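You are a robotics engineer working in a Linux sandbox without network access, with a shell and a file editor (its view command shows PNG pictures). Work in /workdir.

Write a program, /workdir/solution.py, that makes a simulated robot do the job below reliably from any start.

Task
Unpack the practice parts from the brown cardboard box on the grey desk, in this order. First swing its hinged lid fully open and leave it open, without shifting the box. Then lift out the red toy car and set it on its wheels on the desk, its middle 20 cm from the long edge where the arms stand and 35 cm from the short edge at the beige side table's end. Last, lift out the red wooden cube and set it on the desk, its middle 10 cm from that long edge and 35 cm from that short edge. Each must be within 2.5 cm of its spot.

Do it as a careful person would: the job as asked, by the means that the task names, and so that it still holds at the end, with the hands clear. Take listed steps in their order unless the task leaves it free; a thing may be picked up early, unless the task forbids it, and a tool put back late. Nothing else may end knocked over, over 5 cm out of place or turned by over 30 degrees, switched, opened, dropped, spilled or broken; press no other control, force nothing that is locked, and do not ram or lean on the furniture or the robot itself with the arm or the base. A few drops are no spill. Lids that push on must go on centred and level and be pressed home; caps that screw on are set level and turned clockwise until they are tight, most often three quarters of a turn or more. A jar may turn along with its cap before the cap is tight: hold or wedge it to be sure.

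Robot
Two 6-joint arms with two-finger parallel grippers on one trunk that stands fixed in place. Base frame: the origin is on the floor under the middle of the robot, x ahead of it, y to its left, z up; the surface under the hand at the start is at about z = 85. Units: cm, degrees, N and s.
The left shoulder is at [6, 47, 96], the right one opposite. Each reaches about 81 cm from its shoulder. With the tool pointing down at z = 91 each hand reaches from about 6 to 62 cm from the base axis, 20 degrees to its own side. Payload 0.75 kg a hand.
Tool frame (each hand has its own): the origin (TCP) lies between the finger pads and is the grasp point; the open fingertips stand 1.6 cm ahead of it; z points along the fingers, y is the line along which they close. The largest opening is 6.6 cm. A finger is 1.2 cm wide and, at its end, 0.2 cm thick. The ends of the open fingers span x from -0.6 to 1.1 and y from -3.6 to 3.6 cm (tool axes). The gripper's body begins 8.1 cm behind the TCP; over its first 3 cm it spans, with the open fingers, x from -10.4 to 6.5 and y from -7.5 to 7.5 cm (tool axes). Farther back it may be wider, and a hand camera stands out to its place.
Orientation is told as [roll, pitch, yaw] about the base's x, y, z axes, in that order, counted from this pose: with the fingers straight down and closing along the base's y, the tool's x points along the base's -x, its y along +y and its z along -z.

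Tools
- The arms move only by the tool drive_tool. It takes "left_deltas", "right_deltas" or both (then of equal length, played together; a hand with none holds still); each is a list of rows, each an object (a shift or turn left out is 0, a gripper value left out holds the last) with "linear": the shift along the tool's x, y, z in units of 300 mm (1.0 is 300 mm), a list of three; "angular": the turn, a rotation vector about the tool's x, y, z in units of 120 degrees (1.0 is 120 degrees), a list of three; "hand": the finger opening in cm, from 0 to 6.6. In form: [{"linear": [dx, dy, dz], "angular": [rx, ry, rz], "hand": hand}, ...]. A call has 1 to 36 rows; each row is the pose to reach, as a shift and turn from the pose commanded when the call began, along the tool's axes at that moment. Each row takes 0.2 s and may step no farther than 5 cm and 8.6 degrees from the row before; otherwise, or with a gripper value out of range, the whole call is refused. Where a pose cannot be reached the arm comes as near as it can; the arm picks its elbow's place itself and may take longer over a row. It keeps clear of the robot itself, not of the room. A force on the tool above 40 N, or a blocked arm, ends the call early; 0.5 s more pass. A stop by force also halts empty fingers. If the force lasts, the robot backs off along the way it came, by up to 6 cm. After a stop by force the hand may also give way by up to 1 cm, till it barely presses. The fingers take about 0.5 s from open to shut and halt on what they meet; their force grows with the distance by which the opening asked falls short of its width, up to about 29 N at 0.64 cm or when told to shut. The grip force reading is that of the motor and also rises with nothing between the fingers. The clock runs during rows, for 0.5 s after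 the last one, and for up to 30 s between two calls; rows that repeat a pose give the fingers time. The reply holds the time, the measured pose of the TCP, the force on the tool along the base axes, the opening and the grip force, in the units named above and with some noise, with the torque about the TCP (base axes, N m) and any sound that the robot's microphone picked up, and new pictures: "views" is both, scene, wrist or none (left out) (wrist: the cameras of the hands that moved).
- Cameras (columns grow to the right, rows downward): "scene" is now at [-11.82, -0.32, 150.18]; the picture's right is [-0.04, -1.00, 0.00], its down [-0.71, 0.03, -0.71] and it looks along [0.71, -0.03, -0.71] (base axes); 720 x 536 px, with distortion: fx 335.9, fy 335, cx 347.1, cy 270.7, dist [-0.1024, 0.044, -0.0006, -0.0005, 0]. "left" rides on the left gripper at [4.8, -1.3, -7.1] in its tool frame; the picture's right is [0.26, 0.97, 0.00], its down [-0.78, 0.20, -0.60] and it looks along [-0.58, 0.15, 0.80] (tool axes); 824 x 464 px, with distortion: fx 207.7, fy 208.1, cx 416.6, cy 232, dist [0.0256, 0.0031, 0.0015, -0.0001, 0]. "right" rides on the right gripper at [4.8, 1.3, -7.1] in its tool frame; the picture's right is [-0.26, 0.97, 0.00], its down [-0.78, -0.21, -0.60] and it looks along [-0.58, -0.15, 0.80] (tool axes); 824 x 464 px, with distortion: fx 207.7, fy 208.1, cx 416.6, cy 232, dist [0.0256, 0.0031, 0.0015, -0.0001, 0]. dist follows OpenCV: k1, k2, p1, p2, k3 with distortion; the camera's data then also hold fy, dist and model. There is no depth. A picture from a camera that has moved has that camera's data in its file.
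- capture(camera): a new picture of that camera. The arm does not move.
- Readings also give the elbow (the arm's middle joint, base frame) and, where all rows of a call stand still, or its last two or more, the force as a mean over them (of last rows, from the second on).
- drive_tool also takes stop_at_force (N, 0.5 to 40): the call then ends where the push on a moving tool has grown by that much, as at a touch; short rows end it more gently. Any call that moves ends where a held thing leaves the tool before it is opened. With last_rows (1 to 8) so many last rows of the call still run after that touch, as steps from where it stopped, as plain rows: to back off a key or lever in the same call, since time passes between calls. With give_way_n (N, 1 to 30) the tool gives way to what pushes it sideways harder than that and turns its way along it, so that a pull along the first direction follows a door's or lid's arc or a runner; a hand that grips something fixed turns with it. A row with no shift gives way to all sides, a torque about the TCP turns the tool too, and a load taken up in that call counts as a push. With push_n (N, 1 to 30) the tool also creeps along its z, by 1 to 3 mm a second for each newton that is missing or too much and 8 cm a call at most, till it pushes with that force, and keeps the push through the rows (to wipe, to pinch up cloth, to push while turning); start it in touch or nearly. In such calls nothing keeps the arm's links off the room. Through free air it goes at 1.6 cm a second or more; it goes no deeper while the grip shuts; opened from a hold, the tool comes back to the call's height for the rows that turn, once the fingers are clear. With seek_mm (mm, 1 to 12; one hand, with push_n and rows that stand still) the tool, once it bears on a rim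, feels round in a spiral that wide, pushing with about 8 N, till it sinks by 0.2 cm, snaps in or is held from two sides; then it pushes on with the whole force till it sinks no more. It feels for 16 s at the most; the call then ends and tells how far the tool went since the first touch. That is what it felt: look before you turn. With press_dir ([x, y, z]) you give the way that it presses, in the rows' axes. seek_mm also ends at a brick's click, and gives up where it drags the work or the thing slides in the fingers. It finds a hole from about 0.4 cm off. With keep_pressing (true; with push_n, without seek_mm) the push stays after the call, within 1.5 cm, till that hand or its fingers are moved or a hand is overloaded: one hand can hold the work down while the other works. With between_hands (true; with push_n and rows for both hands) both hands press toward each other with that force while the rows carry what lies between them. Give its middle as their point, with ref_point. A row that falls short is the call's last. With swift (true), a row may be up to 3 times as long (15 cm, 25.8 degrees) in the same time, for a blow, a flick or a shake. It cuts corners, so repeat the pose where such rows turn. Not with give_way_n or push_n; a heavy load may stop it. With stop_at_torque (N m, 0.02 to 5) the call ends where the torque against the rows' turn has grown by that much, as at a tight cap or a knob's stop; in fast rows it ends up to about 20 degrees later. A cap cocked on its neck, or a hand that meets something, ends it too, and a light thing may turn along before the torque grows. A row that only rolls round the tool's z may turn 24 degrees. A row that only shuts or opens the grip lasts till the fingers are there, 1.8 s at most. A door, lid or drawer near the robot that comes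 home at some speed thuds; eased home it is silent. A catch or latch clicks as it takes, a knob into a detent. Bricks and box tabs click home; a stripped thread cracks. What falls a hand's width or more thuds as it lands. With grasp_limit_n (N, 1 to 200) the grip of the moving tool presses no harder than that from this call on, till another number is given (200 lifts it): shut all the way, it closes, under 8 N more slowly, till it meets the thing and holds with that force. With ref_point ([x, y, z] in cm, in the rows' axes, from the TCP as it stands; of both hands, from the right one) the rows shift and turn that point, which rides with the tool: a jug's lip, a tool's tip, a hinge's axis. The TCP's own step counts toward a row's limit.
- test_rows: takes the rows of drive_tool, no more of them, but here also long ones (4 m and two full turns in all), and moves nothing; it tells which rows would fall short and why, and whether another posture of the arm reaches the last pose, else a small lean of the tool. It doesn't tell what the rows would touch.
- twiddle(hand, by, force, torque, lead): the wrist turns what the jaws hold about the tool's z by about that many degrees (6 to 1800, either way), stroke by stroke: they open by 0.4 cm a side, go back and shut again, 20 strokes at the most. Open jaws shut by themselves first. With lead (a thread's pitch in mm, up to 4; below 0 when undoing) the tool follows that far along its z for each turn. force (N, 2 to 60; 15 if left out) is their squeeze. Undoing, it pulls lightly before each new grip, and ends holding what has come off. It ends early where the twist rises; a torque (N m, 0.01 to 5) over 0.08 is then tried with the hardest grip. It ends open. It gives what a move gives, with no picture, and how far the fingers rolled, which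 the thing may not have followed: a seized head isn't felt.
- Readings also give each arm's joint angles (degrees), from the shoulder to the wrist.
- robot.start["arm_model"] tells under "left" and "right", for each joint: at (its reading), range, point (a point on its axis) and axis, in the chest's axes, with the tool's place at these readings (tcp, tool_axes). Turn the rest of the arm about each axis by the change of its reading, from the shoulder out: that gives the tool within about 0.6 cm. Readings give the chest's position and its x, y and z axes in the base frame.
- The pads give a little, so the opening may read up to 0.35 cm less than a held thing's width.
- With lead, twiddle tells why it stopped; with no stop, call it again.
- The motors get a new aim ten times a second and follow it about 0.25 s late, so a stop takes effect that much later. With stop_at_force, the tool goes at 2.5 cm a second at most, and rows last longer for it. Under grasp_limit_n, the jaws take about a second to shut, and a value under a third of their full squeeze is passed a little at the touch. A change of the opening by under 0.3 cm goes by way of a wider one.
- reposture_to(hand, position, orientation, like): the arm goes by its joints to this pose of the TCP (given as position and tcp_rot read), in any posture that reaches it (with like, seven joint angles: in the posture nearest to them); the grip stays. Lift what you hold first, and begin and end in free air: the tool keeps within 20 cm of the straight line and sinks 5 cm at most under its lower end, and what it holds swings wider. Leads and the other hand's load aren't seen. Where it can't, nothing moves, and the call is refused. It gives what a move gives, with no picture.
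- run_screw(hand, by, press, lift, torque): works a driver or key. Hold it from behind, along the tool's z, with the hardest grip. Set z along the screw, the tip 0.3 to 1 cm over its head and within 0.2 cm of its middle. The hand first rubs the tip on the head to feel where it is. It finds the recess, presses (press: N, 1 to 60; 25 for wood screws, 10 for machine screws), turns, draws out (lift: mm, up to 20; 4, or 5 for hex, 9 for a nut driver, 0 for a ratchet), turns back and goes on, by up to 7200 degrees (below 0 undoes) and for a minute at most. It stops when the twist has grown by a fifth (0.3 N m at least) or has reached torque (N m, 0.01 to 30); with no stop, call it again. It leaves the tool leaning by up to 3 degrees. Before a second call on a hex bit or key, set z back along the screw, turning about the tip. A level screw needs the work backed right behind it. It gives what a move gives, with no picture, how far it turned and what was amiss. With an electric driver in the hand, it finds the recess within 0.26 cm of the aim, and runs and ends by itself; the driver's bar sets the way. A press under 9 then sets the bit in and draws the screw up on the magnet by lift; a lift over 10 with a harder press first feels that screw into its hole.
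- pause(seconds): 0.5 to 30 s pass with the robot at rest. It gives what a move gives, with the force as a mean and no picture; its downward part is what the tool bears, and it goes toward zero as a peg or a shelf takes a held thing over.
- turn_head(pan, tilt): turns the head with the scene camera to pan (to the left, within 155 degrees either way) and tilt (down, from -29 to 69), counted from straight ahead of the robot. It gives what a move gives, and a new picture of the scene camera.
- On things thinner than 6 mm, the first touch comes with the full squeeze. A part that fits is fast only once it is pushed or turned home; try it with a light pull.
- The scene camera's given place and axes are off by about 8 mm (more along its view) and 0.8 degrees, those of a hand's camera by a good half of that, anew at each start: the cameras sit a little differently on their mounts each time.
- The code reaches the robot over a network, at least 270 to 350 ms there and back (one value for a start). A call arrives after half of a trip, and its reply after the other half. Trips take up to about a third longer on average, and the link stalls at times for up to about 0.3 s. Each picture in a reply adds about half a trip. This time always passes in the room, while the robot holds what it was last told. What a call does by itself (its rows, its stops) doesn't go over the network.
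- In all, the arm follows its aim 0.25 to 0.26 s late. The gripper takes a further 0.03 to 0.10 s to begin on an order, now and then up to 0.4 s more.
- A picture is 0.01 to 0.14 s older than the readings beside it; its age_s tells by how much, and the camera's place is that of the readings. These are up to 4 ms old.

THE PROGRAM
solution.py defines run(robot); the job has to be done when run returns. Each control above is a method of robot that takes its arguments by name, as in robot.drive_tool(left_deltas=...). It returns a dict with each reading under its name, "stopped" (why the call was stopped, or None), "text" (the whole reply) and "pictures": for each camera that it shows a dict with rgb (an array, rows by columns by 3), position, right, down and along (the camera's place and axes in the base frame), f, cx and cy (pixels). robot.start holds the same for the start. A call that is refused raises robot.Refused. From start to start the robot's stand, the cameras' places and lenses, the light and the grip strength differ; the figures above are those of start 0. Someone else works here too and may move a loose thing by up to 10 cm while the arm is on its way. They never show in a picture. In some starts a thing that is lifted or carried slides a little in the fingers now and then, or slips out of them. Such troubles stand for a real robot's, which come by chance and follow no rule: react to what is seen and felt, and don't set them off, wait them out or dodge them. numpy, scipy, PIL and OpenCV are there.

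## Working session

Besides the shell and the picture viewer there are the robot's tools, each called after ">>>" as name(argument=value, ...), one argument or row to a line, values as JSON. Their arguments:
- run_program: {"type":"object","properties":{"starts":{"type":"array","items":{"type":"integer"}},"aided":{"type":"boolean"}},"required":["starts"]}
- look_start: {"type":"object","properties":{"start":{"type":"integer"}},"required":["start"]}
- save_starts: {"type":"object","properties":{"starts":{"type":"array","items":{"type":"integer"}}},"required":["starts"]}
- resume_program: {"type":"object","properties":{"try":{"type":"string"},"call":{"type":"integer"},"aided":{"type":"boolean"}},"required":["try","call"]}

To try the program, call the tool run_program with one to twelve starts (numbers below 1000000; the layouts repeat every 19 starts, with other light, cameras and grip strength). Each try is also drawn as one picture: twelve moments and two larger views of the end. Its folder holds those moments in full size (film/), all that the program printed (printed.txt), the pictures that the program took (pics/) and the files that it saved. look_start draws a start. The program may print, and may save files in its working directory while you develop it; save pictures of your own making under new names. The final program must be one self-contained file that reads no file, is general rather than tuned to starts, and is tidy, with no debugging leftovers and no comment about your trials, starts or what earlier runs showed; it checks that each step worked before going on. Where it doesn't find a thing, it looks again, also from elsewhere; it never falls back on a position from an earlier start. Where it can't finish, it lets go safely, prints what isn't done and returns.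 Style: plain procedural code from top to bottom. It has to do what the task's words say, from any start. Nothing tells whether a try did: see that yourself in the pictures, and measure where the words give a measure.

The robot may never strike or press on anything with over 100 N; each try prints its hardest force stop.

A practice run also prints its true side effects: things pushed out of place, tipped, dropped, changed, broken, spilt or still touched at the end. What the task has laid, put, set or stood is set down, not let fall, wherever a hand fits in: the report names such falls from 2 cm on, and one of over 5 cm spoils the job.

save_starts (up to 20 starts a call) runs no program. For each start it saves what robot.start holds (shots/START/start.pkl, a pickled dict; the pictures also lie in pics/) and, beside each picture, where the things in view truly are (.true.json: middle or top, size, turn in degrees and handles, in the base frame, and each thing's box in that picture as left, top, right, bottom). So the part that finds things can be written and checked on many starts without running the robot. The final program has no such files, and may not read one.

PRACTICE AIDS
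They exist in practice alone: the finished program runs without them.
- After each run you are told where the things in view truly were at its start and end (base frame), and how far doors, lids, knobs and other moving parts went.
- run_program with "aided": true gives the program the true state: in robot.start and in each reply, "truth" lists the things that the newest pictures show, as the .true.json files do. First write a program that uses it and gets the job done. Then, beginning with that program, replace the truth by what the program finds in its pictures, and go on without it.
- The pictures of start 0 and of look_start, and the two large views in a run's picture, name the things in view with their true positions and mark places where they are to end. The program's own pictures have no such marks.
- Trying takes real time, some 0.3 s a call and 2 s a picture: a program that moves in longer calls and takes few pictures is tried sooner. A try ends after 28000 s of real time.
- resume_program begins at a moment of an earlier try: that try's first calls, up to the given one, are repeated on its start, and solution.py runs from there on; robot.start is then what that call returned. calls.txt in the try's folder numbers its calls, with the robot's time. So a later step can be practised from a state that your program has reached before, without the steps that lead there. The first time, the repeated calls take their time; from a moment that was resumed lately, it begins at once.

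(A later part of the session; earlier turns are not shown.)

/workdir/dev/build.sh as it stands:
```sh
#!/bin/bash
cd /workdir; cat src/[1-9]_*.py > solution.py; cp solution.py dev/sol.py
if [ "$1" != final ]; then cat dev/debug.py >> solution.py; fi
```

```bash
cd /workdir && cat src/6_plan.py src/7_carry.py src/8_run.py
```

```text
# ---------------------------------------------------------------- planning a pick and a place

@functools.cache
def hand_points(opening):
    """Points on the fingers and points on the hand's body, in tool axes."""
    fingers = [middle + SIGNS * half for middle, _, half in finger_blocks(opening)]
    return np.vstack(fingers), frame_points(HAND_BODY, 1.2)


def way_out(tool):
    """The way in to a thing and out again: half as steep as the fingers lean, a cm up a unit."""
    way = UP - tool[:, 2]
    return way / way[2]


def straddle(name, pose, tool, shift, gaps, depth):
    """The TCP and the opening that have the fingers on either side of a thing, with these gaps."""
    middle, axes = pose
    corners = np.vstack([at + SIGNS * np.array(half) for at, half in RED[name]]) @ axes.T @ tool
    low, high = corners[:, 1].min() - gaps[0], corners[:, 1].max() + gaps[1]
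    along = unit(np.cross(tool[:, 1], UP))
    down = np.cross(tool[:, 1], along)
    tcp = middle + shift * along + tool @ ([0, (low + high) / 2, 0] - PAD)
    tips = tcp + (FINGERTIPS + SIGNS[:, 1:2] * [0, (high - low) / 2, 0]) @ tool.T
    return tcp + down * (middle[2] - depth - tips[:, 2].min()) / down[2], round(high - low, 2)


def is_like(tool, other):
    """Whether two poses of the hand point, and close, along much the same lines."""
    return tool[:, 2] @ other[:, 2] > 0.98 and abs(tool[:, 1] @ other[:, 1]) > 0.98


def grasps_of(job, name, pose, hands, obstacles, tight, doubt):
    """The open or the tight grasps that are within reach and have room, the best first.

    The obstacles are the blocks for the fingers and those for the hand's body. A car on its roof
    is gripped less deep, so that it touches the desk before the fingers do when it is turned.
    A grasp like one that has just missed counts less.
    """
    axes, found = pose[1], []
    ways = [k for k in range(3) if abs(axes[2, k]) < 0.6 and 2 * HALF[name][k] < OPEN - 1.5]
    for k, side, lean, depth, roll, shift, gaps in itertools.product(
            ways, (-1, 1), range(-40, 41, 5), *GRASPS[name][tight]):
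        along = unit(np.cross(side * axes[:, k], UP))
        closing = turn(along * roll) @ (side * axes[:, k])
        pointing = turn(closing * lean) @ np.cross(closing, along)
        tool = np.column_stack([np.cross(closing, pointing), closing, pointing])
        tcp, opening = straddle(name, pose, tool, shift, gaps, depth - 0.6 * (tilt_of(axes) > 150))
        strains = {hand: max(strain(job, hand, tcp + up * UP, tool) for up in (0, LIFT))
                   for hand in hands}
        if opening > OPEN or min(strains.values()) == np.inf:
            continue
        way = tcp + np.outer((0, 2, 4), way_out(tool))
        rooms = [doubt + distance_to(np.vstack(way[:, None] + points @ tool.T), blocks)
                 for points, blocks in zip(hand_points(opening), obstacles)]
        room = min(rooms)
        if np.any(np.less(rooms, LEAST_ROOM[tight])):
            continue
        cost = 2.5 * max(0, 1.2 - min(room, *gaps)) + 0.7 * max(0, 1.5 - room)
        cost += 6 * max(0, 0.4 - room) + max(0, 0.93 - depth) * (1 + 2 * (depth < 0))
        cost += 0.6 * (lean / 40) ** 2 + (roll / 19) ** 2 + abs(shift) / 3
        cost += 5 * tight + 2 * sum(is_like(tool, tried) for tried in job["tried grasps"])
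        for hand in hands:
            swing = np.linalg.norm(turn_vector(tool_pose(job["now"], hand)[1].T @ tool))
            found.append({"cost": cost + strains[hand] + (0.001 if doubt else 0.008) * swing,
                          "hand": hand, "opening": opening, "width": opening - sum(gaps),
                          "grasp": (tcp, tool)})
    return sorted(found, key=lambda grasp: grasp["cost"])


def places_for(job, name, pose, grasp, spot, limit):
    """The ways, under this cost, to set a gripped thing upright on its spot or else toward that.

    Each is a cost, the hand's pose and the thing's pose. Short of the spot, the thing is left
    where the other hand can take it on; with a tilt, it tips over when it is let go.
    """
    hand, (tcp, tool), tilt = grasp["hand"], grasp["grasp"], tilt_of(pose[1])
    toward_arm = unit((job["shoulder"][hand] - spot) * [1, 1, 0])
    about = unit(np.cross(pose[1][:, 2], UP)) if tilt < 150 else pose[1][:, 0]
    body, found = tcp - pose[0] + hand_points(OPEN)[1] @ tool.T, []
    for (rest, tilt_cost), short in itertools.product(SET_TILTS, (0, 4, 8, 12)):
        righting = turn(about * max(0.0, tilt - rest))
        height = rest_height(name, righting @ pose[1])
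        least = grasp["cost"] + tilt_cost + (4 + short / 4 if short else 0)
        useless = tilt < 10 and (rest or short and short + 4 > np.linalg.norm((pose[0] - spot)[:2]))
        if useless or least >= limit or height + min(body @ righting[2]) < 0.6:
            continue
        for yaw in range(-180, 180, 15):
            middle, turned = spot + short * toward_arm + height * UP, turn(UP * yaw) @ righting
            at, axes = middle + turned @ (tcp - pose[0]), turned @ tool
            cost = least + max(strain(job, hand, at + up * way_out(axes), axes) for up in (0, LIFT))
            cost += abs(yaw) / 300 + 0.8 * abs((turned @ pose[1])[0, 0]) * (name == "car")
            found.append((cost, (at, axes), (middle, turned @ pose[1])))
    return sorted(found, key=lambda place: place[0])


def level_path(job, hand, start, end, lift, pace):
    """Poses from so far over the start to so far over the end."""
    return path_between(job, hand, (start[0] + lift * UP, start[1]),
                        (end[0] + lift * way_out(end[1]), end[1]), pace)


def room_along(path, points, blocks):
    """The least distance to the blocks of points, in tool axes, that ride along the path."""
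    return distance_to(np.vstack([at + points @ axes.T for at, axes in path]), blocks)


def best_place(job, name, pose, grasp, spot, blocks, limit):
    """The best plan under this cost that goes on from the grasp and keeps clear of the blocks."""
    best = None
    for cost, place, (middle, axes) in places_for(job, name, pose, grasp, spot, limit):
        if cost >= limit:
            break
        release = min(grasp["width"] + (3.0 if abs(place[1][2, 1]) < 0.1 else 1.2), OPEN)
        shape = np.vstack(hand_points(release))
        room = distance_to(np.vstack([place[0] + shape @ place[1].T,
                                      middle + (SIGNS * HALF[name]) @ axes.T]), blocks)
        cost += max(0, 2.5 - room)
        if room < 0.8 or cost >= limit:
            continue
        path = level_path(job, grasp["hand"], grasp["grasp"], place, LIFT, 5)
        if room_along(path, shape, blocks) > 0.8:
            best, limit = dict(grasp, cost=cost, place=place, release=release), cost
    return best


def lowest_route(job, name, pose, plan, blocks):
    """The lift, and the share of the way after which the thing sinks toward its place.

    It is the lowest route that has room, so that a thing that slips out has not far to fall;
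    failing that, a low one that lacks little room.
    """
    (tcp, tool), (fingers, body) = plan["grasp"], hand_points(plan["opening"])
    thing = pose[0] - tcp + frame_points([(np.zeros(3), HALF[name])], 1.2) @ pose[1].T
    load, lack = np.vstack([thing @ tool, fingers]), {}
    for lift in np.arange(HOVER + 0.5, LIFT + 0.1, 0.5):
        level = level_path(job, plan["hand"], plan["grasp"], plan["place"], lift, 1.0)
        drop = plan["place"][0] + HOVER * UP - level[-1][0]
        for share in np.arange(0, 1, 0.05):
            sunk = np.interp(np.linspace(0, 1, len(level)), [share, 1], [0, 1])
            path = [(at + part * drop, axes) for (at, axes), part in zip(level, sunk)]
            lack[lift, share] = max(1.5 - room_along(path, load, blocks),
                                    0.8 - room_along(path, body, blocks))
            if lack[lift, share] < 0:
                return lift, share
    return min(lack, key=lambda route: lack[route] + 0.2 * route[0])


def plan_move(job, name, things, box, spot, hands, doubt):
    """The best grasp of a thing, the hand's pose for setting it down, and the route between.

    The doubt, in cm, is the benefit given to a pose that is only roughly known.
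    """
    others = [(*pose, HALF[other]) for other, pose in things.items() if other != name]
    others += box_blocks(box)[5:]
    pose, blocks, best = things[name], others + [solid_box(box)], {"cost": 100.0}
    obstacles = others + thick_walls(box) if is_in_box(box, pose[0]) else blocks, blocks
    for tight in (False, True):
        for grasp in grasps_of(job, name, pose, hands, obstacles, tight, doubt):
            if grasp["cost"] < best["cost"]:
                best = best_place(job, name, pose, grasp, spot, blocks, best["cost"]) or best
        if best["cost"] < 9:
            break
    if "place" not in best:
        raise Setback(f"no way was found to take hold of the {name}")
    desk = spot - 5 * UP, np.eye(3), np.array([100.0, 100.0, 5.0])
    return dict(best, route=lowest_route(job, name, pose, best, blocks + [desk]))


# ---------------------------------------------------------------- picking and placing

def carried_over(pose, old_box, new_box):
    """A pose as it stands to one box, put to the other."""
    return (box_point(new_box, in_box_axes(old_box, pose[0])),
            turn(UP * (new_box[3] - old_box[3])) @ pose[1])


def look_from_hand(job, hand, box, twist):
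    """The hand's view with the box and the twist as it shows them, if it shows the box."""
    view, seen, seen_twist, share = hand_look(job, hand, box, twist, LID_KNOWN)
    return (view, seen, seen_twist) if share > 0.5 else (view, box, np.zeros(3))


def survey(job, wanted):
    """The things' poses as the head sees them; the hands look for the wanted one if need be."""
    view = head_view(job)
    track_box(job, view)
    things = find_things(view, job["box"])
    for hand, *offset in LOOKOUTS:
        if wanted not in SPOTS or wanted in things or job["box"][4] < 90:
            break
        box = np.r_[job["box"][:2], DESK_Z, job["box"][3:]]
        tcp = box_point(box, offset)
        move(job, hand, [(tcp, tool_with_roll(job, hand, tcp, -UP, 0))], opening=OPEN, look=True)
        view, box, _ = look_from_hand(job, hand, box, np.zeros(3))
        for name, pose in find_things(view, box).items():
            things.setdefault(name, carried_over(pose, box, job["box"]))
        park(job, hand)
    return things


def look_at_thing(job, hand, name, things, box, twist):
    """The thing's pose, the box and the twist, from the hand's new picture."""
    view, box, twist = look_from_hand(job, hand, box, twist)
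    (middle, axes), spread = things[name], 1.5
    if is_in_box(box, middle):
        middle, spread = np.r_[middle[:2], box[2] + BOX_FLOOR + rest_height(name, axes)], 0.15
    reds, labels = red_rays(view)
    others = [(*pose, HALF[other] + 0.5) for other, pose in things.items() if other != name]
    own = rays_hit(view["place"], reds, [(middle, axes, HALF[name])])
    own |= ~rays_hit(view["place"], reds, others)
    fit = fit_thing(view, reds[own], labels[own], name, (middle, axes), spread,
                    box_blocks(box)[1:] + view["fingers"] + others, (1.2,) + NARROW)
    if not is_good(fit):
        raise Setback(f"the {name} is not where it was")
    return fit["pose"], box, twist


def size_up(job, name, seen):
    """Bring a hand over the thing, and plan the move from that hand's own picture."""
    box, twist = np.r_[job["box"][:2], DESK_Z, job["box"][3:]], np.zeros(3)
    things = {other: carried_over(pose, job["box"], box) for other, pose in seen.items()}
    spot = np.r_[job["spots"][name][:2], DESK_Z]
    plan = plan_move(job, name, things, box, spot, HANDS, doubt=0.6)
    hand = job["busy"] = plan["hand"]
    for _ in range(3):
        tcp, tool = plan["grasp"]
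        move(job, hand, [(tcp + 10 * way_out(tool), tool)], opening=OPEN, look=True)
        view, box, twist = look_from_hand(job, hand, box, twist)
        things = {other: carried_over(pose, job["box"], box) for other, pose in seen.items()}
        near = {other: pose for other, pose in find_things(view, box).items()
                if np.linalg.norm((pose[0] - things[name][0])[:2]) < (4 if other == name else 15)}
        if name not in near:
            raise Setback(f"the {name} is not where it was")
        things.update(near)
        things[name], box, twist = look_at_thing(job, hand, name, things, box, twist)
        middle, axes = things[name]
        desk = middle[2] - rest_height(name, axes) - BOX_FLOOR * is_in_box(box, middle)
        spot = np.r_[(job["spots"][name] + middle - seen[name][0])[:2], desk]
        plan = plan_move(job, name, things, box, spot, [hand], doubt=0.0)
        if np.linalg.norm(turn_vector(tool.T @ plan["grasp"][1])) < 25:
            break
    return plan, things, box, twist


def pick_up(job, name, plan, things, box, twist):
    """Go down round the thing, looking again on the way, and grip it.

    Returns how far the hand is from the planned grasp, and its twist.
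    """
    hand, (tcp, tool) = plan["hand"], plan["grasp"]
    asked = turn(twist).T @ tool
    for up, pace in ((6.5, 2.0), (4.5, 1.0), (2.0, 0.8)):
        move(job, hand, [(tcp + up * way_out(tool), asked)], pace, plan["opening"], look=True)
        pose, box, twist = look_at_thing(job, hand, name, things, box, twist)
        shift, turned = pose[0] - things[name][0], pose[1] @ things[name][1].T
        if np.linalg.norm(shift) > 2.0 or np.linalg.norm(turn_vector(turned)) > 15:
            raise Setback(f"the {name} has moved")
        tcp, things[name] = tcp + shift, pose
        if up > 6:
            tool = turned @ tool
            asked = turn(twist).T @ tool
    move(job, hand, [(tcp + 0.7 * way_out(tool), asked)], 0.6)
    move(job, hand, [(tcp, asked)], 0.4)
    job["tried grasps"].append(tool)
    if tool_pose(job["now"], hand)[0][2] > tcp[2] + 1.0:
        raise Setback(f"the fingers did not get down round the {name}")
    width = set_fingers(job, hand, 0)
    if not -1.3 < width - plan["width"] < 0.45:
        set_fingers(job, hand, plan["opening"])
        raise Setback(f"the fingers did not close squarely on the {name}")
    job["held"], job["tried grasps"] = width, []
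    return tool_pose(job["now"], hand)[0] - tcp, twist


def is_holding(job, hand):
    return job["held"] is not None and job["now"][hand + "_gripper_width"] > job["held"] - 1.2


def let_go(job, hand, opening):
    """Open the fingers gently."""
    widths = np.arange(job["now"][hand + "_gripper_width"] + 0.35, opening - 0.3, 0.35)
    drive(job, hand, [{"linear": [0, 0, 0], "hand": float(width)}
                      for width in (*widths, opening, opening)])
    job["held"] = None


def lower_to_touch(job, hand, expected):
    """Sink in short steps till the hand falls behind its aim and bears on something.

    The joints' friction may hold the hand back too, so above the expected height it takes more.
    """
    step, behind, height = 0.35, 0.0, job["now"][hand + "_position"][2]
    for _ in range(int((height - expected + 7) / step)):
        nudge(job, hand, -step * UP)
        sunk = height - job["now"][hand + "_position"][2]
        height, force = height - sunk, job["now"][hand + "_ft_force"][2]
        behind = 0.0 if sunk > 0.7 * step else behind + step - sunk
        if behind > (0.85 if height < expected + 0.8 else 4.0) or (behind > 0.4 and force > 12):
            nudge(job, hand, min(behind, 1.0) * UP)
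            return True
    return False


def carry_and_set(job, name, plan, off, twist):
    """Lift the gripped thing over the wall, take it to its place and set it down by touch."""
    hand, (goal, tool), (lift, share) = plan["hand"], plan["place"], plan["route"]
    start, gripped = tool_pose(job["now"], hand)
    goal, tool = goal + off, tool @ plan["grasp"][1].T @ turn(twist).T @ plan["grasp"][1]
    level = level_path(job, hand, (start, gripped), (goal, tool), lift, 1.0)
    crest = level[max(0, int(np.ceil(share * len(level))) - 1)]
    legs = [([(start + lift * UP, gripped)], 1.0)] * 2 + [([crest, (goal + HOVER * UP, tool)], 2.0)]
    legs += [([(goal + up * UP, tool)], 0.5) for up in (2.0, 1.5)]
    for poses, pace in legs:
        move(job, hand, poses, pace)
        if not is_holding(job, hand):
            raise Setback(f"the {name} slipped out of the fingers")
    if not lower_to_touch(job, hand, goal[2]) or not is_holding(job, hand):
        raise Setback(f"the {name} did not come to rest in the fingers")
    let_go(job, hand, plan["release"])


def back_off(job):
    """Set down whatever the busy hand still holds, and park it."""
    hand = job["busy"]
    for _ in range(3):
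        try:
            if is_holding(job, hand):
                try:
                    lower_to_touch(job, hand, DESK_Z + 2)
                finally:
                    let_go(job, hand, job["held"] + 1.2)
            job["held"] = None
            park(job, hand)
            return
        except Setback as setback:
            print("Backing off:", setback)


# ---------------------------------------------------------------- the job

def move_thing(job, name, seen):
    """Pick a thing up and set it down; it counts as handled if it was set down upright."""
    plan, things, box, twist = size_up(job, name, seen)
    job["handled"].discard(name)
    off, twist = pick_up(job, name, plan, things, box, twist)
    carry_and_set(job, name, plan, off, twist)
    if tilt_of(things[name][1]) < 60:
        job["handled"].add(name)
        job["moves"][name] += 1


def is_done(job, step, things):
    """Whether a hand has finished the step and the newest look agrees."""
    if step not in job["handled"]:
        return False
    if step == "lid":
        return job["box"][4] > LID_OPEN - 25
    if step not in things:
        return False
    middle, axes = things[step]
    miss = np.linalg.norm((middle - job["spots"][step])[:2])
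    if job["moves"][step] < 3:
        return miss < CLOSE_ENOUGH and tilt_of(axes) < 30
    return miss < TOLERANCE - 0.5


def unpack(job):
    """Look, and take the first step that is not done, till a look finds all in order."""
    tries = dict.fromkeys(STEPS, 0)
    while tries[job["to do"][0]] <= ATTEMPTS:
        try:
            things = survey(job, job["to do"][0])
            job["to do"] = [step for step in STEPS if not is_done(job, step, things)]
            if not job["to do"]:
                return
            step = job["to do"][0]
            if tries[step] == ATTEMPTS:
                break
            if step == "lid":
                open_lid(job)
            elif step in things:
                move_thing(job, step, things)
        except Setback as setback:
            print("Once more:", setback)
        tries[job["to do"][0]] += 1
        back_off(job)
    raise GiveUp(f"too many attempts with the {job['to do'][0]} failed")


def run(robot):
    chest, axes = np.array(robot.start["chest position"]), np.array(robot.start["chest axes"])
    job = {"robot": robot, "now": robot.start, "busy": "left", "held": None, "level": None,
           "to do": STEPS, "handled": set(), "moves": dict.fromkeys(STEPS, 0), "tried grasps": [],
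           "shoulder": {hand: chest + robot.start["arm_model"][hand]["point"][1] @ axes
                        for hand in HANDS}}
    try:
        calibrate(job)
        find_box_and_spots(job)
        park(job, "right")
        unpack(job)
        print("Done: the lid is open, and the car and the cube are on their spots.")
    except (GiveUp, Setback, robot.Refused) as trouble:
        back_off(job)
        print(f"Not done: {', '.join(job['to do'])} ({trouble}).")
```

View /workdir/runs/045_start16/film.png

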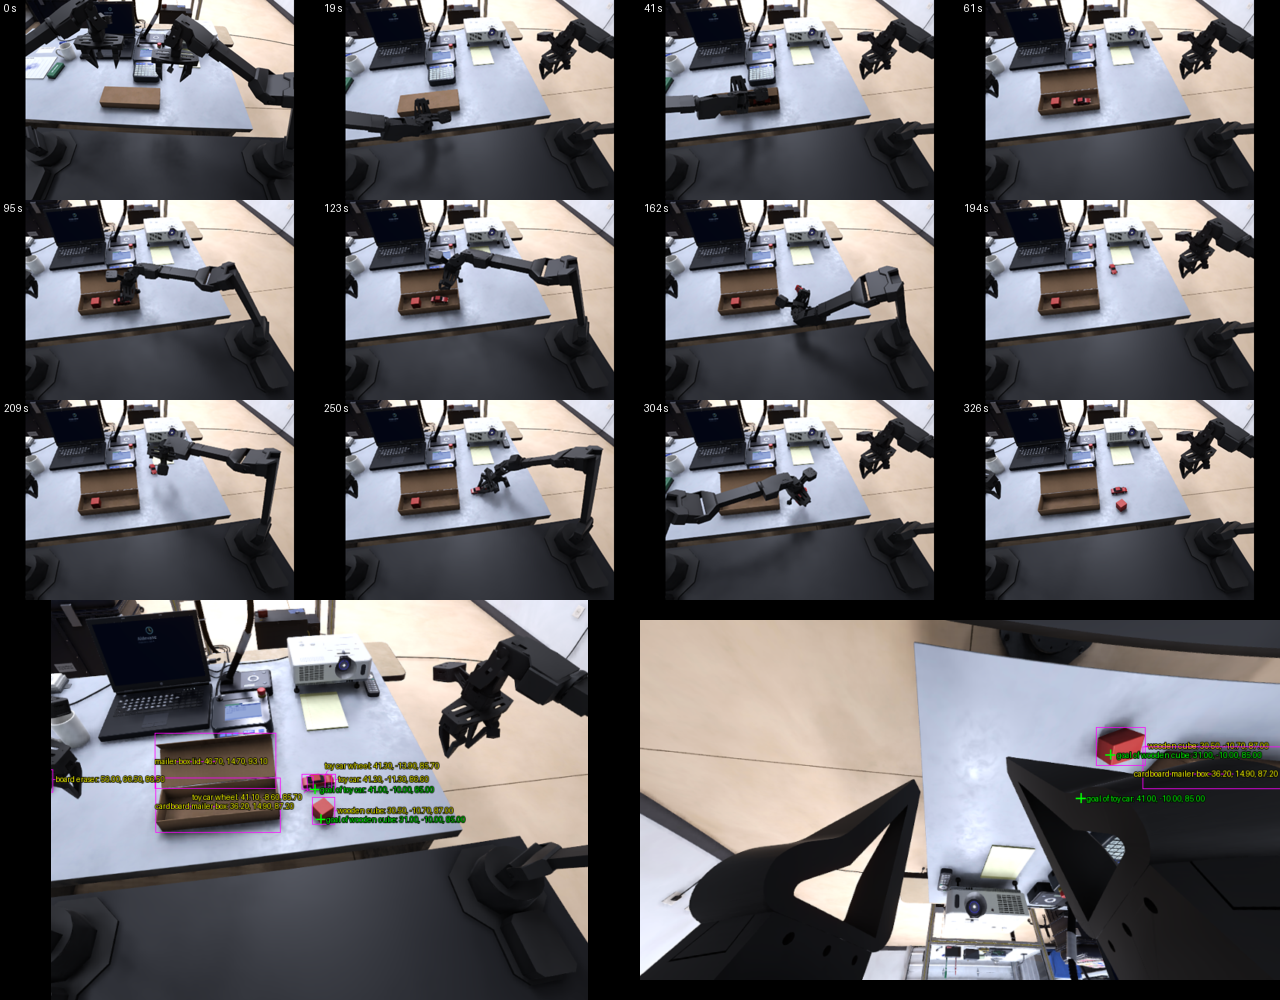

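```bash
cd /workdir && bash dev/build.sh final && awk 'length>100' solution.py | wc -l; wc -l solution.py; grep -n -i -E "truth|pickle|open\(|debug|imwrite|start [0-9]" solution.py; python3 -c "import solution; print('ok')"; python3 -m pyflakes solution.py 2>&1 | head; cp solution.py dev/solution_v3.py; cat dev/ev.py; sed -n 100,115p src/2_see.py
```

```text
0
1372 solution.py
ok
python3.13: No module named pyflakes
"""events of a try: plans, drops, box shifts, things' truth"""
import re,sys,numpy as np
for run in sys.argv[1:]:
    print('==',run)
    last=None; k=0; tr=''
    for l in open(f'/workdir/runs/{run}/out.txt'):
        l=l.strip()
        if l.startswith('drive'):
            k=re.search(r'#(\d+)',l).group(1); b=re.search(r'B\[(.*?), (.*?)\]/(\S+)',l)
            t=' '.join(re.findall(r'(?:car|cube)\[.*?\]\S*',l)).replace(', ',',').replace('.0/','/')
            if t: tr=t
            if b:
                b=np.array([float(x) for x in b.groups()])
                if last is not None and (np.linalg.norm(b[:2]-last[:2])>0.35 or abs(b[2]-last[2])>1):
                    print(f'  #{k} BOX',b, re.search(r'[lr] n\d+ \[.*?\]',l).group(0), re.search(r' w\S+',l).group(0)); last=b
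                if last is None: last=b
        elif l.startswith('plan_move'):
            g=lambda key: re.search(rf"'{key}': ([^,]+),",l).group(1).replace('np.float64','')
            gr=re.search(r"'grasp': \((.*?)\), 'place'",l).group(1).replace('array','').replace(' ','')
            print(f'  #{k} plan',g('hand'),'c',g('cost'),'o',g('opening'),gr)
        elif l.startswith('find_things'):
            print(f'#{k} see',re.sub(r'\[[^\]]*\] inbox','',l[12:]).replace('  ',' '),'|',tr)
        elif l.startswith('DROPPED'): print('DROPPED')

def fit_edges(view, passes, model, outline, start, prior, spread, bleed=0.0):
    """Fit the parameters of a model so that its outline lies on the picture's edges.

    model(x) gives edge points and edge directions in the camera's axes. outline(x) tells for
    each point on which side the outside lies (0: not on the outline) and gives a test for
    hidden rays. Each pass is an image that drops toward the outside, a reach in pixels and
    the least drop. Bleed is how far, in pixels, the bright outside eats into the outline.
    Returns the parameters and the share of the outline that was matched.
    """
    x, share, focal = np.array(start, float), 0.0, view["lens"][0, 0]
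    for image, reach, least in passes:
        points, directions = model(x)
        sides, hidden = outline(x)
        rays = unit(points)
        outward = unit(np.cross(rays, directions)) * sides[:, None]
```

>>> run_program(
  starts=[14313,15414,16515,17616,18717,19818,20919,22020,23121,24222,25323,26424],
  aided=false,
)

```text
start 14313: the program ran to its end; ended at 196 s after 70 calls; force stops 0; side effects: none; picture: runs/046_start14313/film.png
truly, at the start (base frame, cm): mailer box lid middle [39.4, 15.0, 89.3], turned to -0.0 degrees (shut 0.0, open 150.0); grey desk front strip top [38.5, 25.0, 85.0], turned -90.0 degrees; cardboard mailer box middle [40.5, 15.0, 87.2], turned -90.0 degrees; pendant reset key middle [65.2, 6.6, 89.7], slid to -0.0 (shut 0.0, open 0.2)
truly, at the end (base frame, cm): mailer box lid middle [51.7, 14.9, 93.1], turned to 150.0 degrees (shut 0.0, open 150.0); toy car middle [46.1, -9.8, 86.6], turned -89.0 degrees; grey desk front strip top [38.5, 25.0, 85.0], turned -90.0 degrees; wooden cube middle [35.9, -10.6, 87.0], turned -149.0 degrees; cardboard mailer box middle [41.3, 14.8, 87.2], turned -90.0 degrees; toy car wheel middle [46.1, -12.5, 85.7], turned to 6.5 degrees (shut 0.0, open 360.0)
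truly, parts that move: mailer box lid turns from 0 (shut) to 150 (open) degrees: -0 at the start, -0 to 150 on the way, 150 at the end; pendant reset key slides from 0 (shut) to 2 (open) mm: -0 at the start, -0 to -0 on the way, -0 at the end; toy car wheel turns from 0 (shut) to 360 (open) degrees: 1.3 at the start, -0.4 to 6.5 on the way, 6.5 at the end; pendant teach switch turns from 0 (shut) to 70 (open) degrees: 0 at the start, 0 to 0 on the way, 0 at the end; emergency stop button slides from 0 (shut) to 4 (open) mm: 0 at the start, 0 to 0 on the way, 0 at the end; laptop space bar slides from 0 (shut) to 2 (open) mm: -0 at the start, -0 to -0 on the way, -0 at the end; toy car wheel turns from 0 (shut) to 360 (open) degrees: -0.4 at the start, -0.4 to -0.4 on the way, -0.4 at the end; toy car wheel turns from 0 (shut) to 360 (open) degrees: -0.5 at the start, -0.5 to -0.5 on the way, -0.5 at the end
Done: the lid is open, and the car and the cube are on their spots.

start 15414: the program ran to its end; ended at 194 s after 69 calls; force stops 0; side effects: none; picture: runs/046_start15414/film.png
truly, at the start (base frame, cm): mailer box lid middle [34.4, 15.0, 89.3], turned to -0.0 degrees (shut 0.0, open 150.0); grey desk front strip top [33.5, 25.0, 85.0], turned -90.0 degrees; cardboard mailer box middle [35.5, 15.0, 87.2], turned -90.0 degrees; pendant reset key middle [60.2, 6.6, 89.7], slid to -0.0 (shut 0.0, open 0.2); board eraser middle [56.0, 66.5, 86.5], turned -6.0 degrees; teach pendant middle [64.9, 8.7, 88.1], turned -89.0 degrees
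truly, at the end (base frame, cm): mailer box lid middle [46.5, 15.0, 93.1], turned to 150.0 degrees (shut 0.0, open 150.0); toy car middle [41.0, -9.7, 86.6], turned -90.0 degrees; grey desk front strip top [33.5, 25.0, 85.0], turned -90.0 degrees; wooden cube middle [30.3, -9.7, 87.0], turned -150.0 degrees; cardboard mailer box middle [36.1, 14.9, 87.2], turned -90.0 degrees; board eraser middle [56.0, 66.5, 86.5], turned -6.0 degrees
truly, parts that move: mailer box lid turns from 0 (shut) to 150 (open) degrees: -0 at the start, -0 to 150 on the way, 150 at the end; pendant reset key slides from 0 (shut) to 2 (open) mm: -0 at the start, -0 to -0 on the way, -0 at the end; toy car wheel turns from 0 (shut) to 360 (open) degrees: 0.4 at the start, -2.3 to 0.4 on the way, -2.3 at the end; pendant teach switch turns from 0 (shut) to 70 (open) degrees: 0 at the start, 0 to 0 on the way, 0 at the end; emergency stop button slides from 0 (shut) to 4 (open) mm: 0 at the start, 0 to 0 on the way, 0 at the end; laptop space bar slides from 0 (shut) to 2 (open) mm: -0 at the start, -0 to -0 on the way, -0 at the end; toy car wheel turns from 0 (shut) to 360 (open) degrees: -2.3 at the start, -2.3 to -2.3 on the way, -2.3 at the end; toy car wheel turns from 0 (shut) to 360 (open) degrees: -2 at the start, -2 to -2 on the way, -2 at the end
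Done: the lid is open, and the car and the cube are on their spots.

start 16515: the program ran to its end; ended at 188 s after 69 calls; force stops 0; side effects: none; picture: runs/046_start16515/film.png
truly, at the start (base frame, cm): mailer box lid middle [34.4, 10.0, 89.3], turned to -0.0 degrees (shut 0.0, open 150.0); grey desk front strip top [33.5, 20.0, 85.0], turned -90.0 degrees; cardboard mailer box middle [35.5, 10.0, 87.2], turned -90.0 degrees; pendant reset key middle [60.2, 1.6, 89.7], slid to -0.0 (shut 0.0, open 0.2)
truly, at the end (base frame, cm): mailer box lid middle [46.7, 9.9, 93.1], turned to 150.0 degrees (shut 0.0, open 150.0); toy car middle [41.4, -15.0, 86.6], turned -91.0 degrees; grey desk front strip top [33.5, 20.0, 85.0], turned -90.0 degrees; wooden cube middle [30.1, -14.5, 87.0], turned -149.0 degrees; toy car wheel middle [41.3, -17.7, 85.7], turned to 4.4 degrees (shut 0.0, open 360.0); toy car wheel middle [41.4, -12.4, 85.7], turned to -1.6 degrees (shut 0.0, open 360.0); cardboard mailer box middle [36.2, 9.9, 87.2], turned -90.0 degrees; board eraser middle [56.0, 61.5, 86.5], turned -6.0 degrees
truly, parts that move: mailer box lid turns from 0 (shut) to 150 (open) degrees: -0 at the start, -0 to 150 on the way, 150 at the end; pendant reset key slides from 0 (shut) to 2 (open) mm: -0 at the start, -0 to -0 on the way, -0 at the end; toy car wheel turns from 0 (shut) to 360 (open) degrees: 1 at the start, -1.4 to 1 on the way, -1.4 at the end; pendant teach switch turns from 0 (shut) to 70 (open) degrees: 0 at the start, 0 to 0 on the way, 0 at the end; emergency stop button slides from 0 (shut) to 4 (open) mm: 0 at the start, 0 to 0 on the way, 0 at the end; laptop space bar slides from 0 (shut) to 2 (open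) mm: -0 at the start, -0 to -0 on the way, -0 at the end; toy car wheel turns from 0 (shut) to 360 (open) degrees: -1.4 at the start, -1.4 to -1.4 on the way, -1.4 at the end; toy car wheel turns from 0 (shut) to 360 (open) degrees: -1 at the start, -1 to -1 on the way, -1 at the end
Done: the lid is open, and the car and the cube are on their spots.

start 17616: the program ran to its end; ended at 190 s after 76 calls; force stops 0; side effects: none; picture: runs/046_start17616/film.png
truly, at the start (base frame, cm): mailer box lid middle [39.4, 15.0, 89.3], turned to -0.0 degrees (shut 0.0, open 150.0); grey desk front strip top [38.5, 25.0, 85.0], turned -90.0 degrees; cardboard mailer box middle [40.5, 15.0, 87.2], turned -90.0 degrees; pendant reset key middle [65.2, 6.6, 89.7], slid to -0.0 (shut 0.0, open 0.2)
truly, at the end (base frame, cm): mailer box lid middle [51.5, 14.9, 93.1], turned to 150.0 degrees (shut 0.0, open 150.0); toy car middle [46.0, -9.1, 86.6], turned -91.0 degrees; grey desk front strip top [38.5, 25.0, 85.0], turned -90.0 degrees; wooden cube middle [35.9, -9.7, 87.0], turned -149.0 degrees; cardboard mailer box middle [41.0, 14.9, 87.2], turned -90.0 degrees; toy car wheel middle [46.0, -11.8, 85.7], turned to -18.5 degrees (shut 0.0, open 360.0); toy car wheel middle [46.1, -6.5, 85.7], turned to -6.3 degrees (shut 0.0, open 360.0)
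truly, parts that move: mailer box lid turns from 0 (shut) to 150 (open) degrees: -0 at the start, -0 to 150 on the way, 150 at the end; pendant reset key slides from 0 (shut) to 2 (open) mm: -0 at the start, -0 to -0 on the way, -0 at the end; toy car wheel turns from 0 (shut) to 360 (open) degrees: 0.3 at the start, -3.6 to 0.3 on the way, -3.5 at the end; pendant teach switch turns from 0 (shut) to 70 (open) degrees: 0 at the start, 0 to 0 on the way, 0 at the end; emergency stop button slides from 0 (shut) to 4 (open) mm: 0 at the start, 0 to 0 on the way, 0 at the end; laptop space bar slides from 0 (shut) to 2 (open) mm: -0 at the start, -0 to -0 on the way, -0 at the end; toy car wheel turns from 0 (shut) to 360 (open) degrees: -3.5 at the start, -3.5 to -3.5 on the way, -3.5 at the end; toy car wheel turns from 0 (shut) to 360 (open) degrees: -3.4 at the start, -3.4 to -3.4 on the way, -3.4 at the end
Done: the lid is open, and the car and the cube are on their spots.

start 18717: the program ran to its end; ended at 186 s after 69 calls; force stops 0; side effects: none; picture: runs/046_start18717/film.png
truly, at the start (base frame, cm): mailer box lid middle [34.4, 15.0, 89.3], turned to -0.0 degrees (shut 0.0, open 150.0); grey desk front strip top [33.5, 25.0, 85.0], turned -90.0 degrees; cardboard mailer box middle [35.5, 15.0, 87.2], turned -90.0 degrees; pendant reset key middle [60.2, 6.6, 89.7], slid to -0.0 (shut 0.0, open 0.2); teach pendant middle [64.9, 8.7, 88.1], turned -89.0 degrees
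truly, at the end (base frame, cm): mailer box lid middle [46.5, 14.9, 93.1], turned to 150.0 degrees (shut 0.0, open 150.0); toy car middle [41.8, -10.8, 86.6], turned -92.0 degrees; grey desk front strip top [33.5, 25.0, 85.0], turned -90.0 degrees; wooden cube middle [31.7, -10.7, 87.0], turned -150.0 degrees; cardboard mailer box middle [36.0, 14.9, 87.2], turned -90.0 degrees; toy car wheel middle [41.7, -13.4, 85.7], turned to -14.2 degrees (shut 0.0, open 360.0); toy car wheel middle [41.9, -8.1, 85.7], turned to 10.0 degrees (shut 0.0, open 360.0); board eraser middle [56.0, 66.5, 86.5], turned -6.0 degrees
truly, parts that move: mailer box lid turns from 0 (shut) to 150 (open) degrees: -0 at the start, -0 to 150 on the way, 150 at the end; pendant reset key slides from 0 (shut) to 2 (open) mm: -0 at the start, -0 to -0 on the way, -0 at the end; toy car wheel turns from 0 (shut) to 360 (open) degrees: 0.8 at the start, 0 to 0.8 on the way, 0.2 at the end; pendant teach switch turns from 0 (shut) to 70 (open) degrees: 0 at the start, 0 to 0 on the way, 0 at the end; emergency stop button slides from 0 (shut) to 4 (open) mm: 0 at the start, 0 to 0 on the way, 0 at the end; laptop space bar slides from 0 (shut) to 2 (open) mm: -0 at the start, -0 to -0 on the way, -0 at the end; toy car wheel turns from 0 (shut) to 360 (open) degrees: 0.1 at the start, 0.1 to 0.1 on the way, 0.1 at the end; toy car wheel turns from 0 (shut) to 360 (open) degrees: 0.1 at the start, 0.1 to 0.1 on the way, 0.1 at the end
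Done: the lid is open, and the car and the cube are on their spots.

start 19818: the program ran to its end; ended at 258 s after 84 calls; force stops 0; side effects: none; picture: runs/046_start19818/film.png
truly, at the start (base frame, cm): mailer box lid middle [34.4, 10.0, 89.3], turned to -0.0 degrees (shut 0.0, open 150.0); grey desk front strip top [33.5, 20.0, 85.0], turned -90.0 degrees; cardboard mailer box middle [35.5, 10.0, 87.2], turned -90.0 degrees; pendant reset key middle [60.2, 1.6, 89.7], slid to -0.0 (shut 0.0, open 0.2)
truly, at the end (base frame, cm): mailer box lid middle [46.5, 9.9, 93.1], turned to 150.0 degrees (shut 0.0, open 150.0); toy car middle [41.4, -14.9, 86.6], turned -91.0 degrees; grey desk front strip top [33.5, 20.0, 85.0], turned -90.0 degrees; wooden cube middle [30.3, -15.2, 87.0], turned -151.0 degrees; toy car wheel middle [41.4, -17.5, 85.7], turned to -2.3 degrees (shut 0.0, open 360.0); toy car wheel middle [41.5, -12.2, 85.7], turned to -0.4 degrees (shut 0.0, open 360.0); cardboard mailer box middle [36.1, 9.9, 87.2], turned -90.0 degrees; board eraser middle [56.0, 61.5, 86.5], turned -6.0 degrees
truly, parts that move: mailer box lid turns from 0 (shut) to 150 (open) degrees: -0 at the start, -0 to 150 on the way, 150 at the end; pendant reset key slides from 0 (shut) to 2 (open) mm: -0 at the start, -0 to -0 on the way, -0 at the end; toy car wheel turns from 0 (shut) to 360 (open) degrees: 3.1 at the start, -0.3 to 3.1 on the way, -0.3 at the end; pendant teach switch turns from 0 (shut) to 70 (open) degrees: 0 at the start, 0 to 0 on the way, 0 at the end; emergency stop button slides from 0 (shut) to 4 (open) mm: 0 at the start, 0 to 0 on the way, 0 at the end; laptop space bar slides from 0 (shut) to 2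 (open) mm: -0 at the start, -0 to -0 on the way, -0 at the end; toy car wheel turns from 0 (shut) to 360 (open) degrees: -0.2 at the start, -0.2 to -0.2 on the way, -0.2 at the end; toy car wheel turns from 0 (shut) to 360 (open) degrees: -0.3 at the start, -0.3 to -0.3 on the way, -0.3 at the end
Once more: the left arm was stopped: stopped in row 7 (left hand): the held thing left the tool; the commanded pose is now the measured one
Once more: the cube is not where it was
Done: the lid is open, and the car and the cube are on their spots.

start 20919: the program ran to its end; ended at 193 s after 66 calls; force stops 0; side effects: none; picture: runs/046_start20919/film.png
truly, at the start (base frame, cm): mailer box lid middle [39.4, 15.0, 89.3], turned to -0.0 degrees (shut 0.0, open 150.0); grey desk front strip top [38.5, 25.0, 85.0], turned -90.0 degrees; cardboard mailer box middle [40.5, 15.0, 87.2], turned -90.0 degrees; pendant reset key middle [65.2, 6.6, 89.7], slid to -0.0 (shut 0.0, open 0.2)
truly, at the end (base frame, cm): mailer box lid middle [51.6, 14.9, 93.1], turned to 150.0 degrees (shut 0.0, open 150.0); toy car middle [46.5, -10.6, 86.6], turned -92.0 degrees; grey desk front strip top [38.5, 25.0, 85.0], turned -90.0 degrees; wooden cube middle [35.5, -10.1, 87.0], turned -150.0 degrees; cardboard mailer box middle [41.2, 14.9, 87.2], turned -90.0 degrees; toy car wheel middle [46.4, -13.2, 85.7], turned to -2.9 degrees (shut 0.0, open 360.0); toy car wheel middle [46.6, -7.9, 85.7], turned to -31.5 degrees (shut 0.0, open 360.0)
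truly, parts that move: mailer box lid turns from 0 (shut) to 150 (open) degrees: -0 at the start, -0 to 150 on the way, 150 at the end; pendant reset key slides from 0 (shut) to 2 (open) mm: -0 at the start, -0 to -0 on the way, -0 at the end; toy car wheel turns from 0 (shut) to 360 (open) degrees: 0.8 at the start, -1.2 to 0.8 on the way, -1.2 at the end; pendant teach switch turns from 0 (shut) to 70 (open) degrees: 0 at the start, 0 to 0 on the way, 0 at the end; emergency stop button slides from 0 (shut) to 4 (open) mm: 0 at the start, 0 to 0 on the way, 0 at the end; laptop space bar slides from 0 (shut) to 2 (open) mm: -0 at the start, -0 to -0 on the way, -0 at the end; toy car wheel turns from 0 (shut) to 360 (open) degrees: -1.4 at the start, -1.4 to -1.4 on the way, -1.4 at the end; toy car wheel turns from 0 (shut) to 360 (open) degrees: -1.2 at the start, -1.2 to -1.2 on the way, -1.2 at the end
Done: the lid is open, and the car and the cube are on their spots.

start 22020: the program ran to its end; ended at 188 s after 68 calls; force stops 0; side effects: none; picture: runs/046_start22020/film.png
truly, at the start (base frame, cm): mailer box lid middle [34.4, 15.0, 89.3], turned to -0.0 degrees (shut 0.0, open 150.0); grey desk front strip top [33.5, 25.0, 85.0], turned -90.0 degrees; cardboard mailer box middle [35.5, 15.0, 87.2], turned -90.0 degrees; pendant reset key middle [60.2, 6.6, 89.7], slid to -0.0 (shut 0.0, open 0.2); teach pendant middle [64.9, 8.7, 88.1], turned -89.0 degrees
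truly, at the end (base frame, cm): mailer box lid middle [46.5, 14.9, 93.1], turned to 150.0 degrees (shut 0.0, open 150.0); toy car middle [41.4, -10.0, 86.6], turned -90.0 degrees; grey desk front strip top [33.5, 25.0, 85.0], turned -90.0 degrees; wooden cube middle [30.6, -10.3, 87.0], turned -148.0 degrees; cardboard mailer box middle [36.1, 14.9, 87.2], turned -90.0 degrees; toy car wheel middle [41.4, -12.7, 85.7], turned to -7.3 degrees (shut 0.0, open 360.0); toy car wheel middle [41.4, -7.4, 85.7], turned to -25.9 degrees (shut 0.0, open 360.0); board eraser middle [56.0, 66.5, 86.5], turned -6.0 degrees
truly, parts that move: mailer box lid turns from 0 (shut) to 150 (open) degrees: -0 at the start, -0 to 150 on the way, 150 at the end; pendant reset key slides from 0 (shut) to 2 (open) mm: -0 at the start, -0 to -0 on the way, -0 at the end; toy car wheel turns from 0 (shut) to 360 (open) degrees: 1.6 at the start, -0.7 to 1.6 on the way, -0.5 at the end; pendant teach switch turns from 0 (shut) to 70 (open) degrees: 0 at the start, 0 to 0 on the way, 0 at the end; emergency stop button slides from 0 (shut) to 4 (open) mm: 0 at the start, 0 to 0 on the way, 0 at the end; laptop space bar slides from 0 (shut) to 2 (open) mm: -0 at the start, -0 to -0 on the way, -0 at the end; toy car wheel turns from 0 (shut) to 360 (open) degrees: -0.5 at the start, -0.5 to -0.5 on the way, -0.5 at the end; toy car wheel turns from 0 (shut) to 360 (open) degrees: -0.1 at the start, -0.1 to -0.1 on the way, -0.1 at the end
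Done: the lid is open, and the car and the cube are on their spots.

start 23121: the program ran to its end; ended at 191 s after 68 calls; force stops 0; side effects: none; picture: runs/046_start23121/film.png
truly, at the start (base frame, cm): mailer box lid middle [34.4, 15.0, 89.3], turned to -0.0 degrees (shut 0.0, open 150.0); grey desk front strip top [33.5, 25.0, 85.0], turned -90.0 degrees; cardboard mailer box middle [35.5, 15.0, 87.2], turned -90.0 degrees; pendant reset key middle [60.2, 6.6, 89.7], slid to -0.0 (shut 0.0, open 0.2); teach pendant middle [64.9, 8.7, 88.1], turned -89.0 degrees
truly, at the end (base frame, cm): mailer box lid middle [46.5, 14.9, 93.1], turned to 150.0 degrees (shut 0.0, open 150.0); toy car middle [41.3, -9.9, 86.6], turned -89.0 degrees; grey desk front strip top [33.5, 25.0, 85.0], turned -90.0 degrees; wooden cube middle [31.1, -11.1, 87.0], turned -151.0 degrees; cardboard mailer box middle [36.1, 14.8, 87.2], turned -90.0 degrees; toy car wheel middle [41.3, -12.6, 85.7], turned to -22.9 degrees (shut 0.0, open 360.0); toy car wheel middle [41.3, -7.3, 85.7], turned to -17.1 degrees (shut 0.0, open 360.0); board eraser middle [56.0, 66.5, 86.5], turned -6.0 degrees
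truly, parts that move: mailer box lid turns from 0 (shut) to 150 (open) degrees: -0 at the start, -0 to 150 on the way, 150 at the end; pendant reset key slides from 0 (shut) to 2 (open) mm: -0 at the start, -0 to -0 on the way, -0 at the end; toy car wheel turns from 0 (shut) to 360 (open) degrees: 1.8 at the start, -2.2 to 1.8 on the way, -2.2 at the end; pendant teach switch turns from 0 (shut) to 70 (open) degrees: 0 at the start, 0 to 0 on the way, 0 at the end; emergency stop button slides from 0 (shut) to 4 (open) mm: 0 at the start, 0 to 0 on the way, 0 at the end; laptop space bar slides from 0 (shut) to 2 (open) mm: -0 at the start, -0 to -0 on the way, -0 at the end; toy car wheel turns from 0 (shut) to 360 (open) degrees: -2.2 at the start, -3.5 to -2.2 on the way, -3.5 at the end; toy car wheel turns from 0 (shut) to 360 (open) degrees: -2.2 at the start, -3.5 to -2.2 on the way, -3.5 at the end
Done: the lid is open, and the car and the cube are on their spots.

start 24222: the program ran to its end; ended at 195 s after 71 calls; force stops 0; side effects: none; picture: runs/046_start24222/film.png
truly, at the start (base frame, cm): mailer box lid middle [34.4, 15.0, 89.3], turned to -0.0 degrees (shut 0.0, open 150.0); grey desk front strip top [33.5, 25.0, 85.0], turned -90.0 degrees; cardboard mailer box middle [35.5, 15.0, 87.2], turned -90.0 degrees; pendant reset key middle [60.2, 6.6, 89.7], slid to -0.0 (shut 0.0, open 0.2); teach pendant middle [64.9, 8.7, 88.1], turned -89.0 degrees
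truly, at the end (base frame, cm): mailer box lid middle [46.6, 14.9, 93.1], turned to 150.0 degrees (shut 0.0, open 150.0); toy car middle [41.5, -10.0, 86.6], turned -89.0 degrees; grey desk front strip top [33.5, 25.0, 85.0], turned -90.0 degrees; wooden cube middle [30.4, -9.9, 87.0], turned -133.0 degrees; cardboard mailer box middle [36.2, 14.9, 87.2], turned -90.0 degrees; toy car wheel middle [41.5, -12.6, 85.7], turned to 8.6 degrees (shut 0.0, open 360.0); toy car wheel middle [41.4, -7.3, 85.7], turned to -8.7 degrees (shut 0.0, open 360.0); board eraser middle [56.0, 66.5, 86.5], turned -6.0 degrees
truly, parts that move: mailer box lid turns from 0 (shut) to 150 (open) degrees: -0 at the start, -0 to 150 on the way, 150 at the end; pendant reset key slides from 0 (shut) to 2 (open) mm: -0 at the start, -0 to -0 on the way, -0 at the end; toy car wheel turns from 0 (shut) to 360 (open) degrees: 1.1 at the start, -1.5 to 1.1 on the way, -1.5 at the end; pendant teach switch turns from 0 (shut) to 70 (open) degrees: 0 at the start, 0 to 0 on the way, 0 at the end; emergency stop button slides from 0 (shut) to 4 (open) mm: 0 at the start, 0 to 0 on the way, 0 at the end; laptop space bar slides from 0 (shut) to 2 (open) mm: -0 at the start, -0 to -0 on the way, -0 at the end; toy car wheel turns from 0 (shut) to 360 (open) degrees: -1.5 at the start, -1.5 to -1.5 on the way, -1.5 at the end; toy car wheel turns from 0 (shut) to 360 (open) degrees: -0.9 at the start, -0.9 to -0.9 on the way, -0.9 at the end
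Done: the lid is open, and the car and the cube are on their spots.

start 25323: the program ran to its end; ended at 244 s after 84 calls; force stops 0; side effects: none; picture: runs/046_start25323/film.png
truly, at the start (base frame, cm): mailer box lid middle [34.4, 15.0, 89.3], turned to -0.0 degrees (shut 0.0, open 150.0); grey desk front strip top [33.5, 25.0, 85.0], turned -90.0 degrees; cardboard mailer box middle [35.5, 15.0, 87.2], turned -90.0 degrees; pendant reset key middle [60.2, 6.6, 89.7], slid to -0.0 (shut 0.0, open 0.2); teach pendant middle [64.9, 8.7, 88.1], turned -89.0 degrees
truly, at the end (base frame, cm): mailer box lid middle [46.5, 14.9, 93.1], turned to 150.0 degrees (shut 0.0, open 150.0); toy car middle [40.9, -10.2, 86.6], turned -90.0 degrees; grey desk front strip top [33.5, 25.0, 85.0], turned -90.0 degrees; wooden cube middle [31.1, -10.6, 87.0], turned -151.0 degrees; cardboard mailer box middle [36.1, 14.9, 87.2], turned -90.0 degrees; toy car wheel middle [40.9, -12.8, 85.7], turned to -22.6 degrees (shut 0.0, open 360.0); board eraser middle [56.0, 66.5, 86.5], turned -6.0 degrees
truly, parts that move: mailer box lid turns from 0 (shut) to 150 (open) degrees: -0 at the start, -0 to 150 on the way, 150 at the end; pendant reset key slides from 0 (shut) to 2 (open) mm: -0 at the start, -0 to -0 on the way, -0 at the end; toy car wheel turns from 0 (shut) to 360 (open) degrees: 0.3 at the start, -22.6 to 0.3 on the way, -22.6 at the end; pendant teach switch turns from 0 (shut) to 70 (open) degrees: 0 at the start, 0 to 0 on the way, 0 at the end; emergency stop button slides from 0 (shut) to 4 (open) mm: 0 at the start, 0 to 0 on the way, 0 at the end; laptop space bar slides from 0 (shut) to 2 (open) mm: -0 at the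 start, -0 to -0 on the way, -0 at the end; toy car wheel turns from 0 (shut) to 360 (open) degrees: -2.4 at the start, -2.4 to -2.4 on the way, -2.4 at the end; toy car wheel turns from 0 (shut) to 360 (open) degrees: -2.3 at the start, -2.3 to -2.3 on the way, -2.3 at the end
Once more: the right arm was stopped: stopped in row 2 (right hand): the held thing left the tool; the commanded pose is now the measured one
Done: the lid is open, and the car and the cube are on their spots.

start 26424: the program ran to its end; ended at 194 s after 72 calls; force stops 0; side effects: none; picture: runs/046_start26424/film.png
truly, at the start (base frame, cm): mailer box lid middle [34.4, 15.0, 89.3], turned to -0.0 degrees (shut 0.0, open 150.0); grey desk front strip top [33.5, 25.0, 85.0], turned -90.0 degrees; cardboard mailer box middle [35.5, 15.0, 87.2], turned -90.0 degrees; pendant reset key middle [60.2, 6.6, 89.7], slid to -0.0 (shut 0.0, open 0.2); teach pendant middle [64.9, 8.7, 88.1], turned -89.0 degrees
truly, at the end (base frame, cm): mailer box lid middle [46.5, 14.9, 93.1], turned to 150.0 degrees (shut 0.0, open 150.0); toy car middle [40.5, -9.0, 86.6], turned -89.0 degrees; grey desk front strip top [33.5, 25.0, 85.0], turned -90.0 degrees; wooden cube middle [30.0, -9.6, 87.0], turned -135.0 degrees; cardboard mailer box middle [36.1, 14.9, 87.2], turned -90.0 degrees; toy car wheel middle [40.5, -11.6, 85.7], turned to -20.2 degrees (shut 0.0, open 360.0); board eraser middle [56.0, 66.5, 86.5], turned -6.0 degrees
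truly, parts that move: mailer box lid turns from 0 (shut) to 150 (open) degrees: -0 at the start, -0 to 150 on the way, 150 at the end; pendant reset key slides from 0 (shut) to 2 (open) mm: -0 at the start, -0 to -0 on the way, -0 at the end; toy car wheel turns from 0 (shut) to 360 (open) degrees: 0.8 at the start, -20.2 to 0.8 on the way, -20.2 at the end; pendant teach switch turns from 0 (shut) to 70 (open) degrees: 0 at the start, 0 to 0 on the way, 0 at the end; emergency stop button slides from 0 (shut) to 4 (open) mm: 0 at the start, 0 to 0 on the way, 0 at the end; laptop space bar slides from 0 (shut) to 2 (open) mm: -0 at the start, -0 to -0 on the way, -0 at the end; toy car wheel turns from 0 (shut) to 360 (open) degrees: -1.4 at the start, -1.4 to -1.4 on the way, -1.4 at the end; toy car wheel turns from 0 (shut) to 360 (open) degrees: -1.3 at the start, -1.3 to -1.3 on the way, -1.3 at the end
Done: the lid is open, and the car and the cube are on their spots.
```

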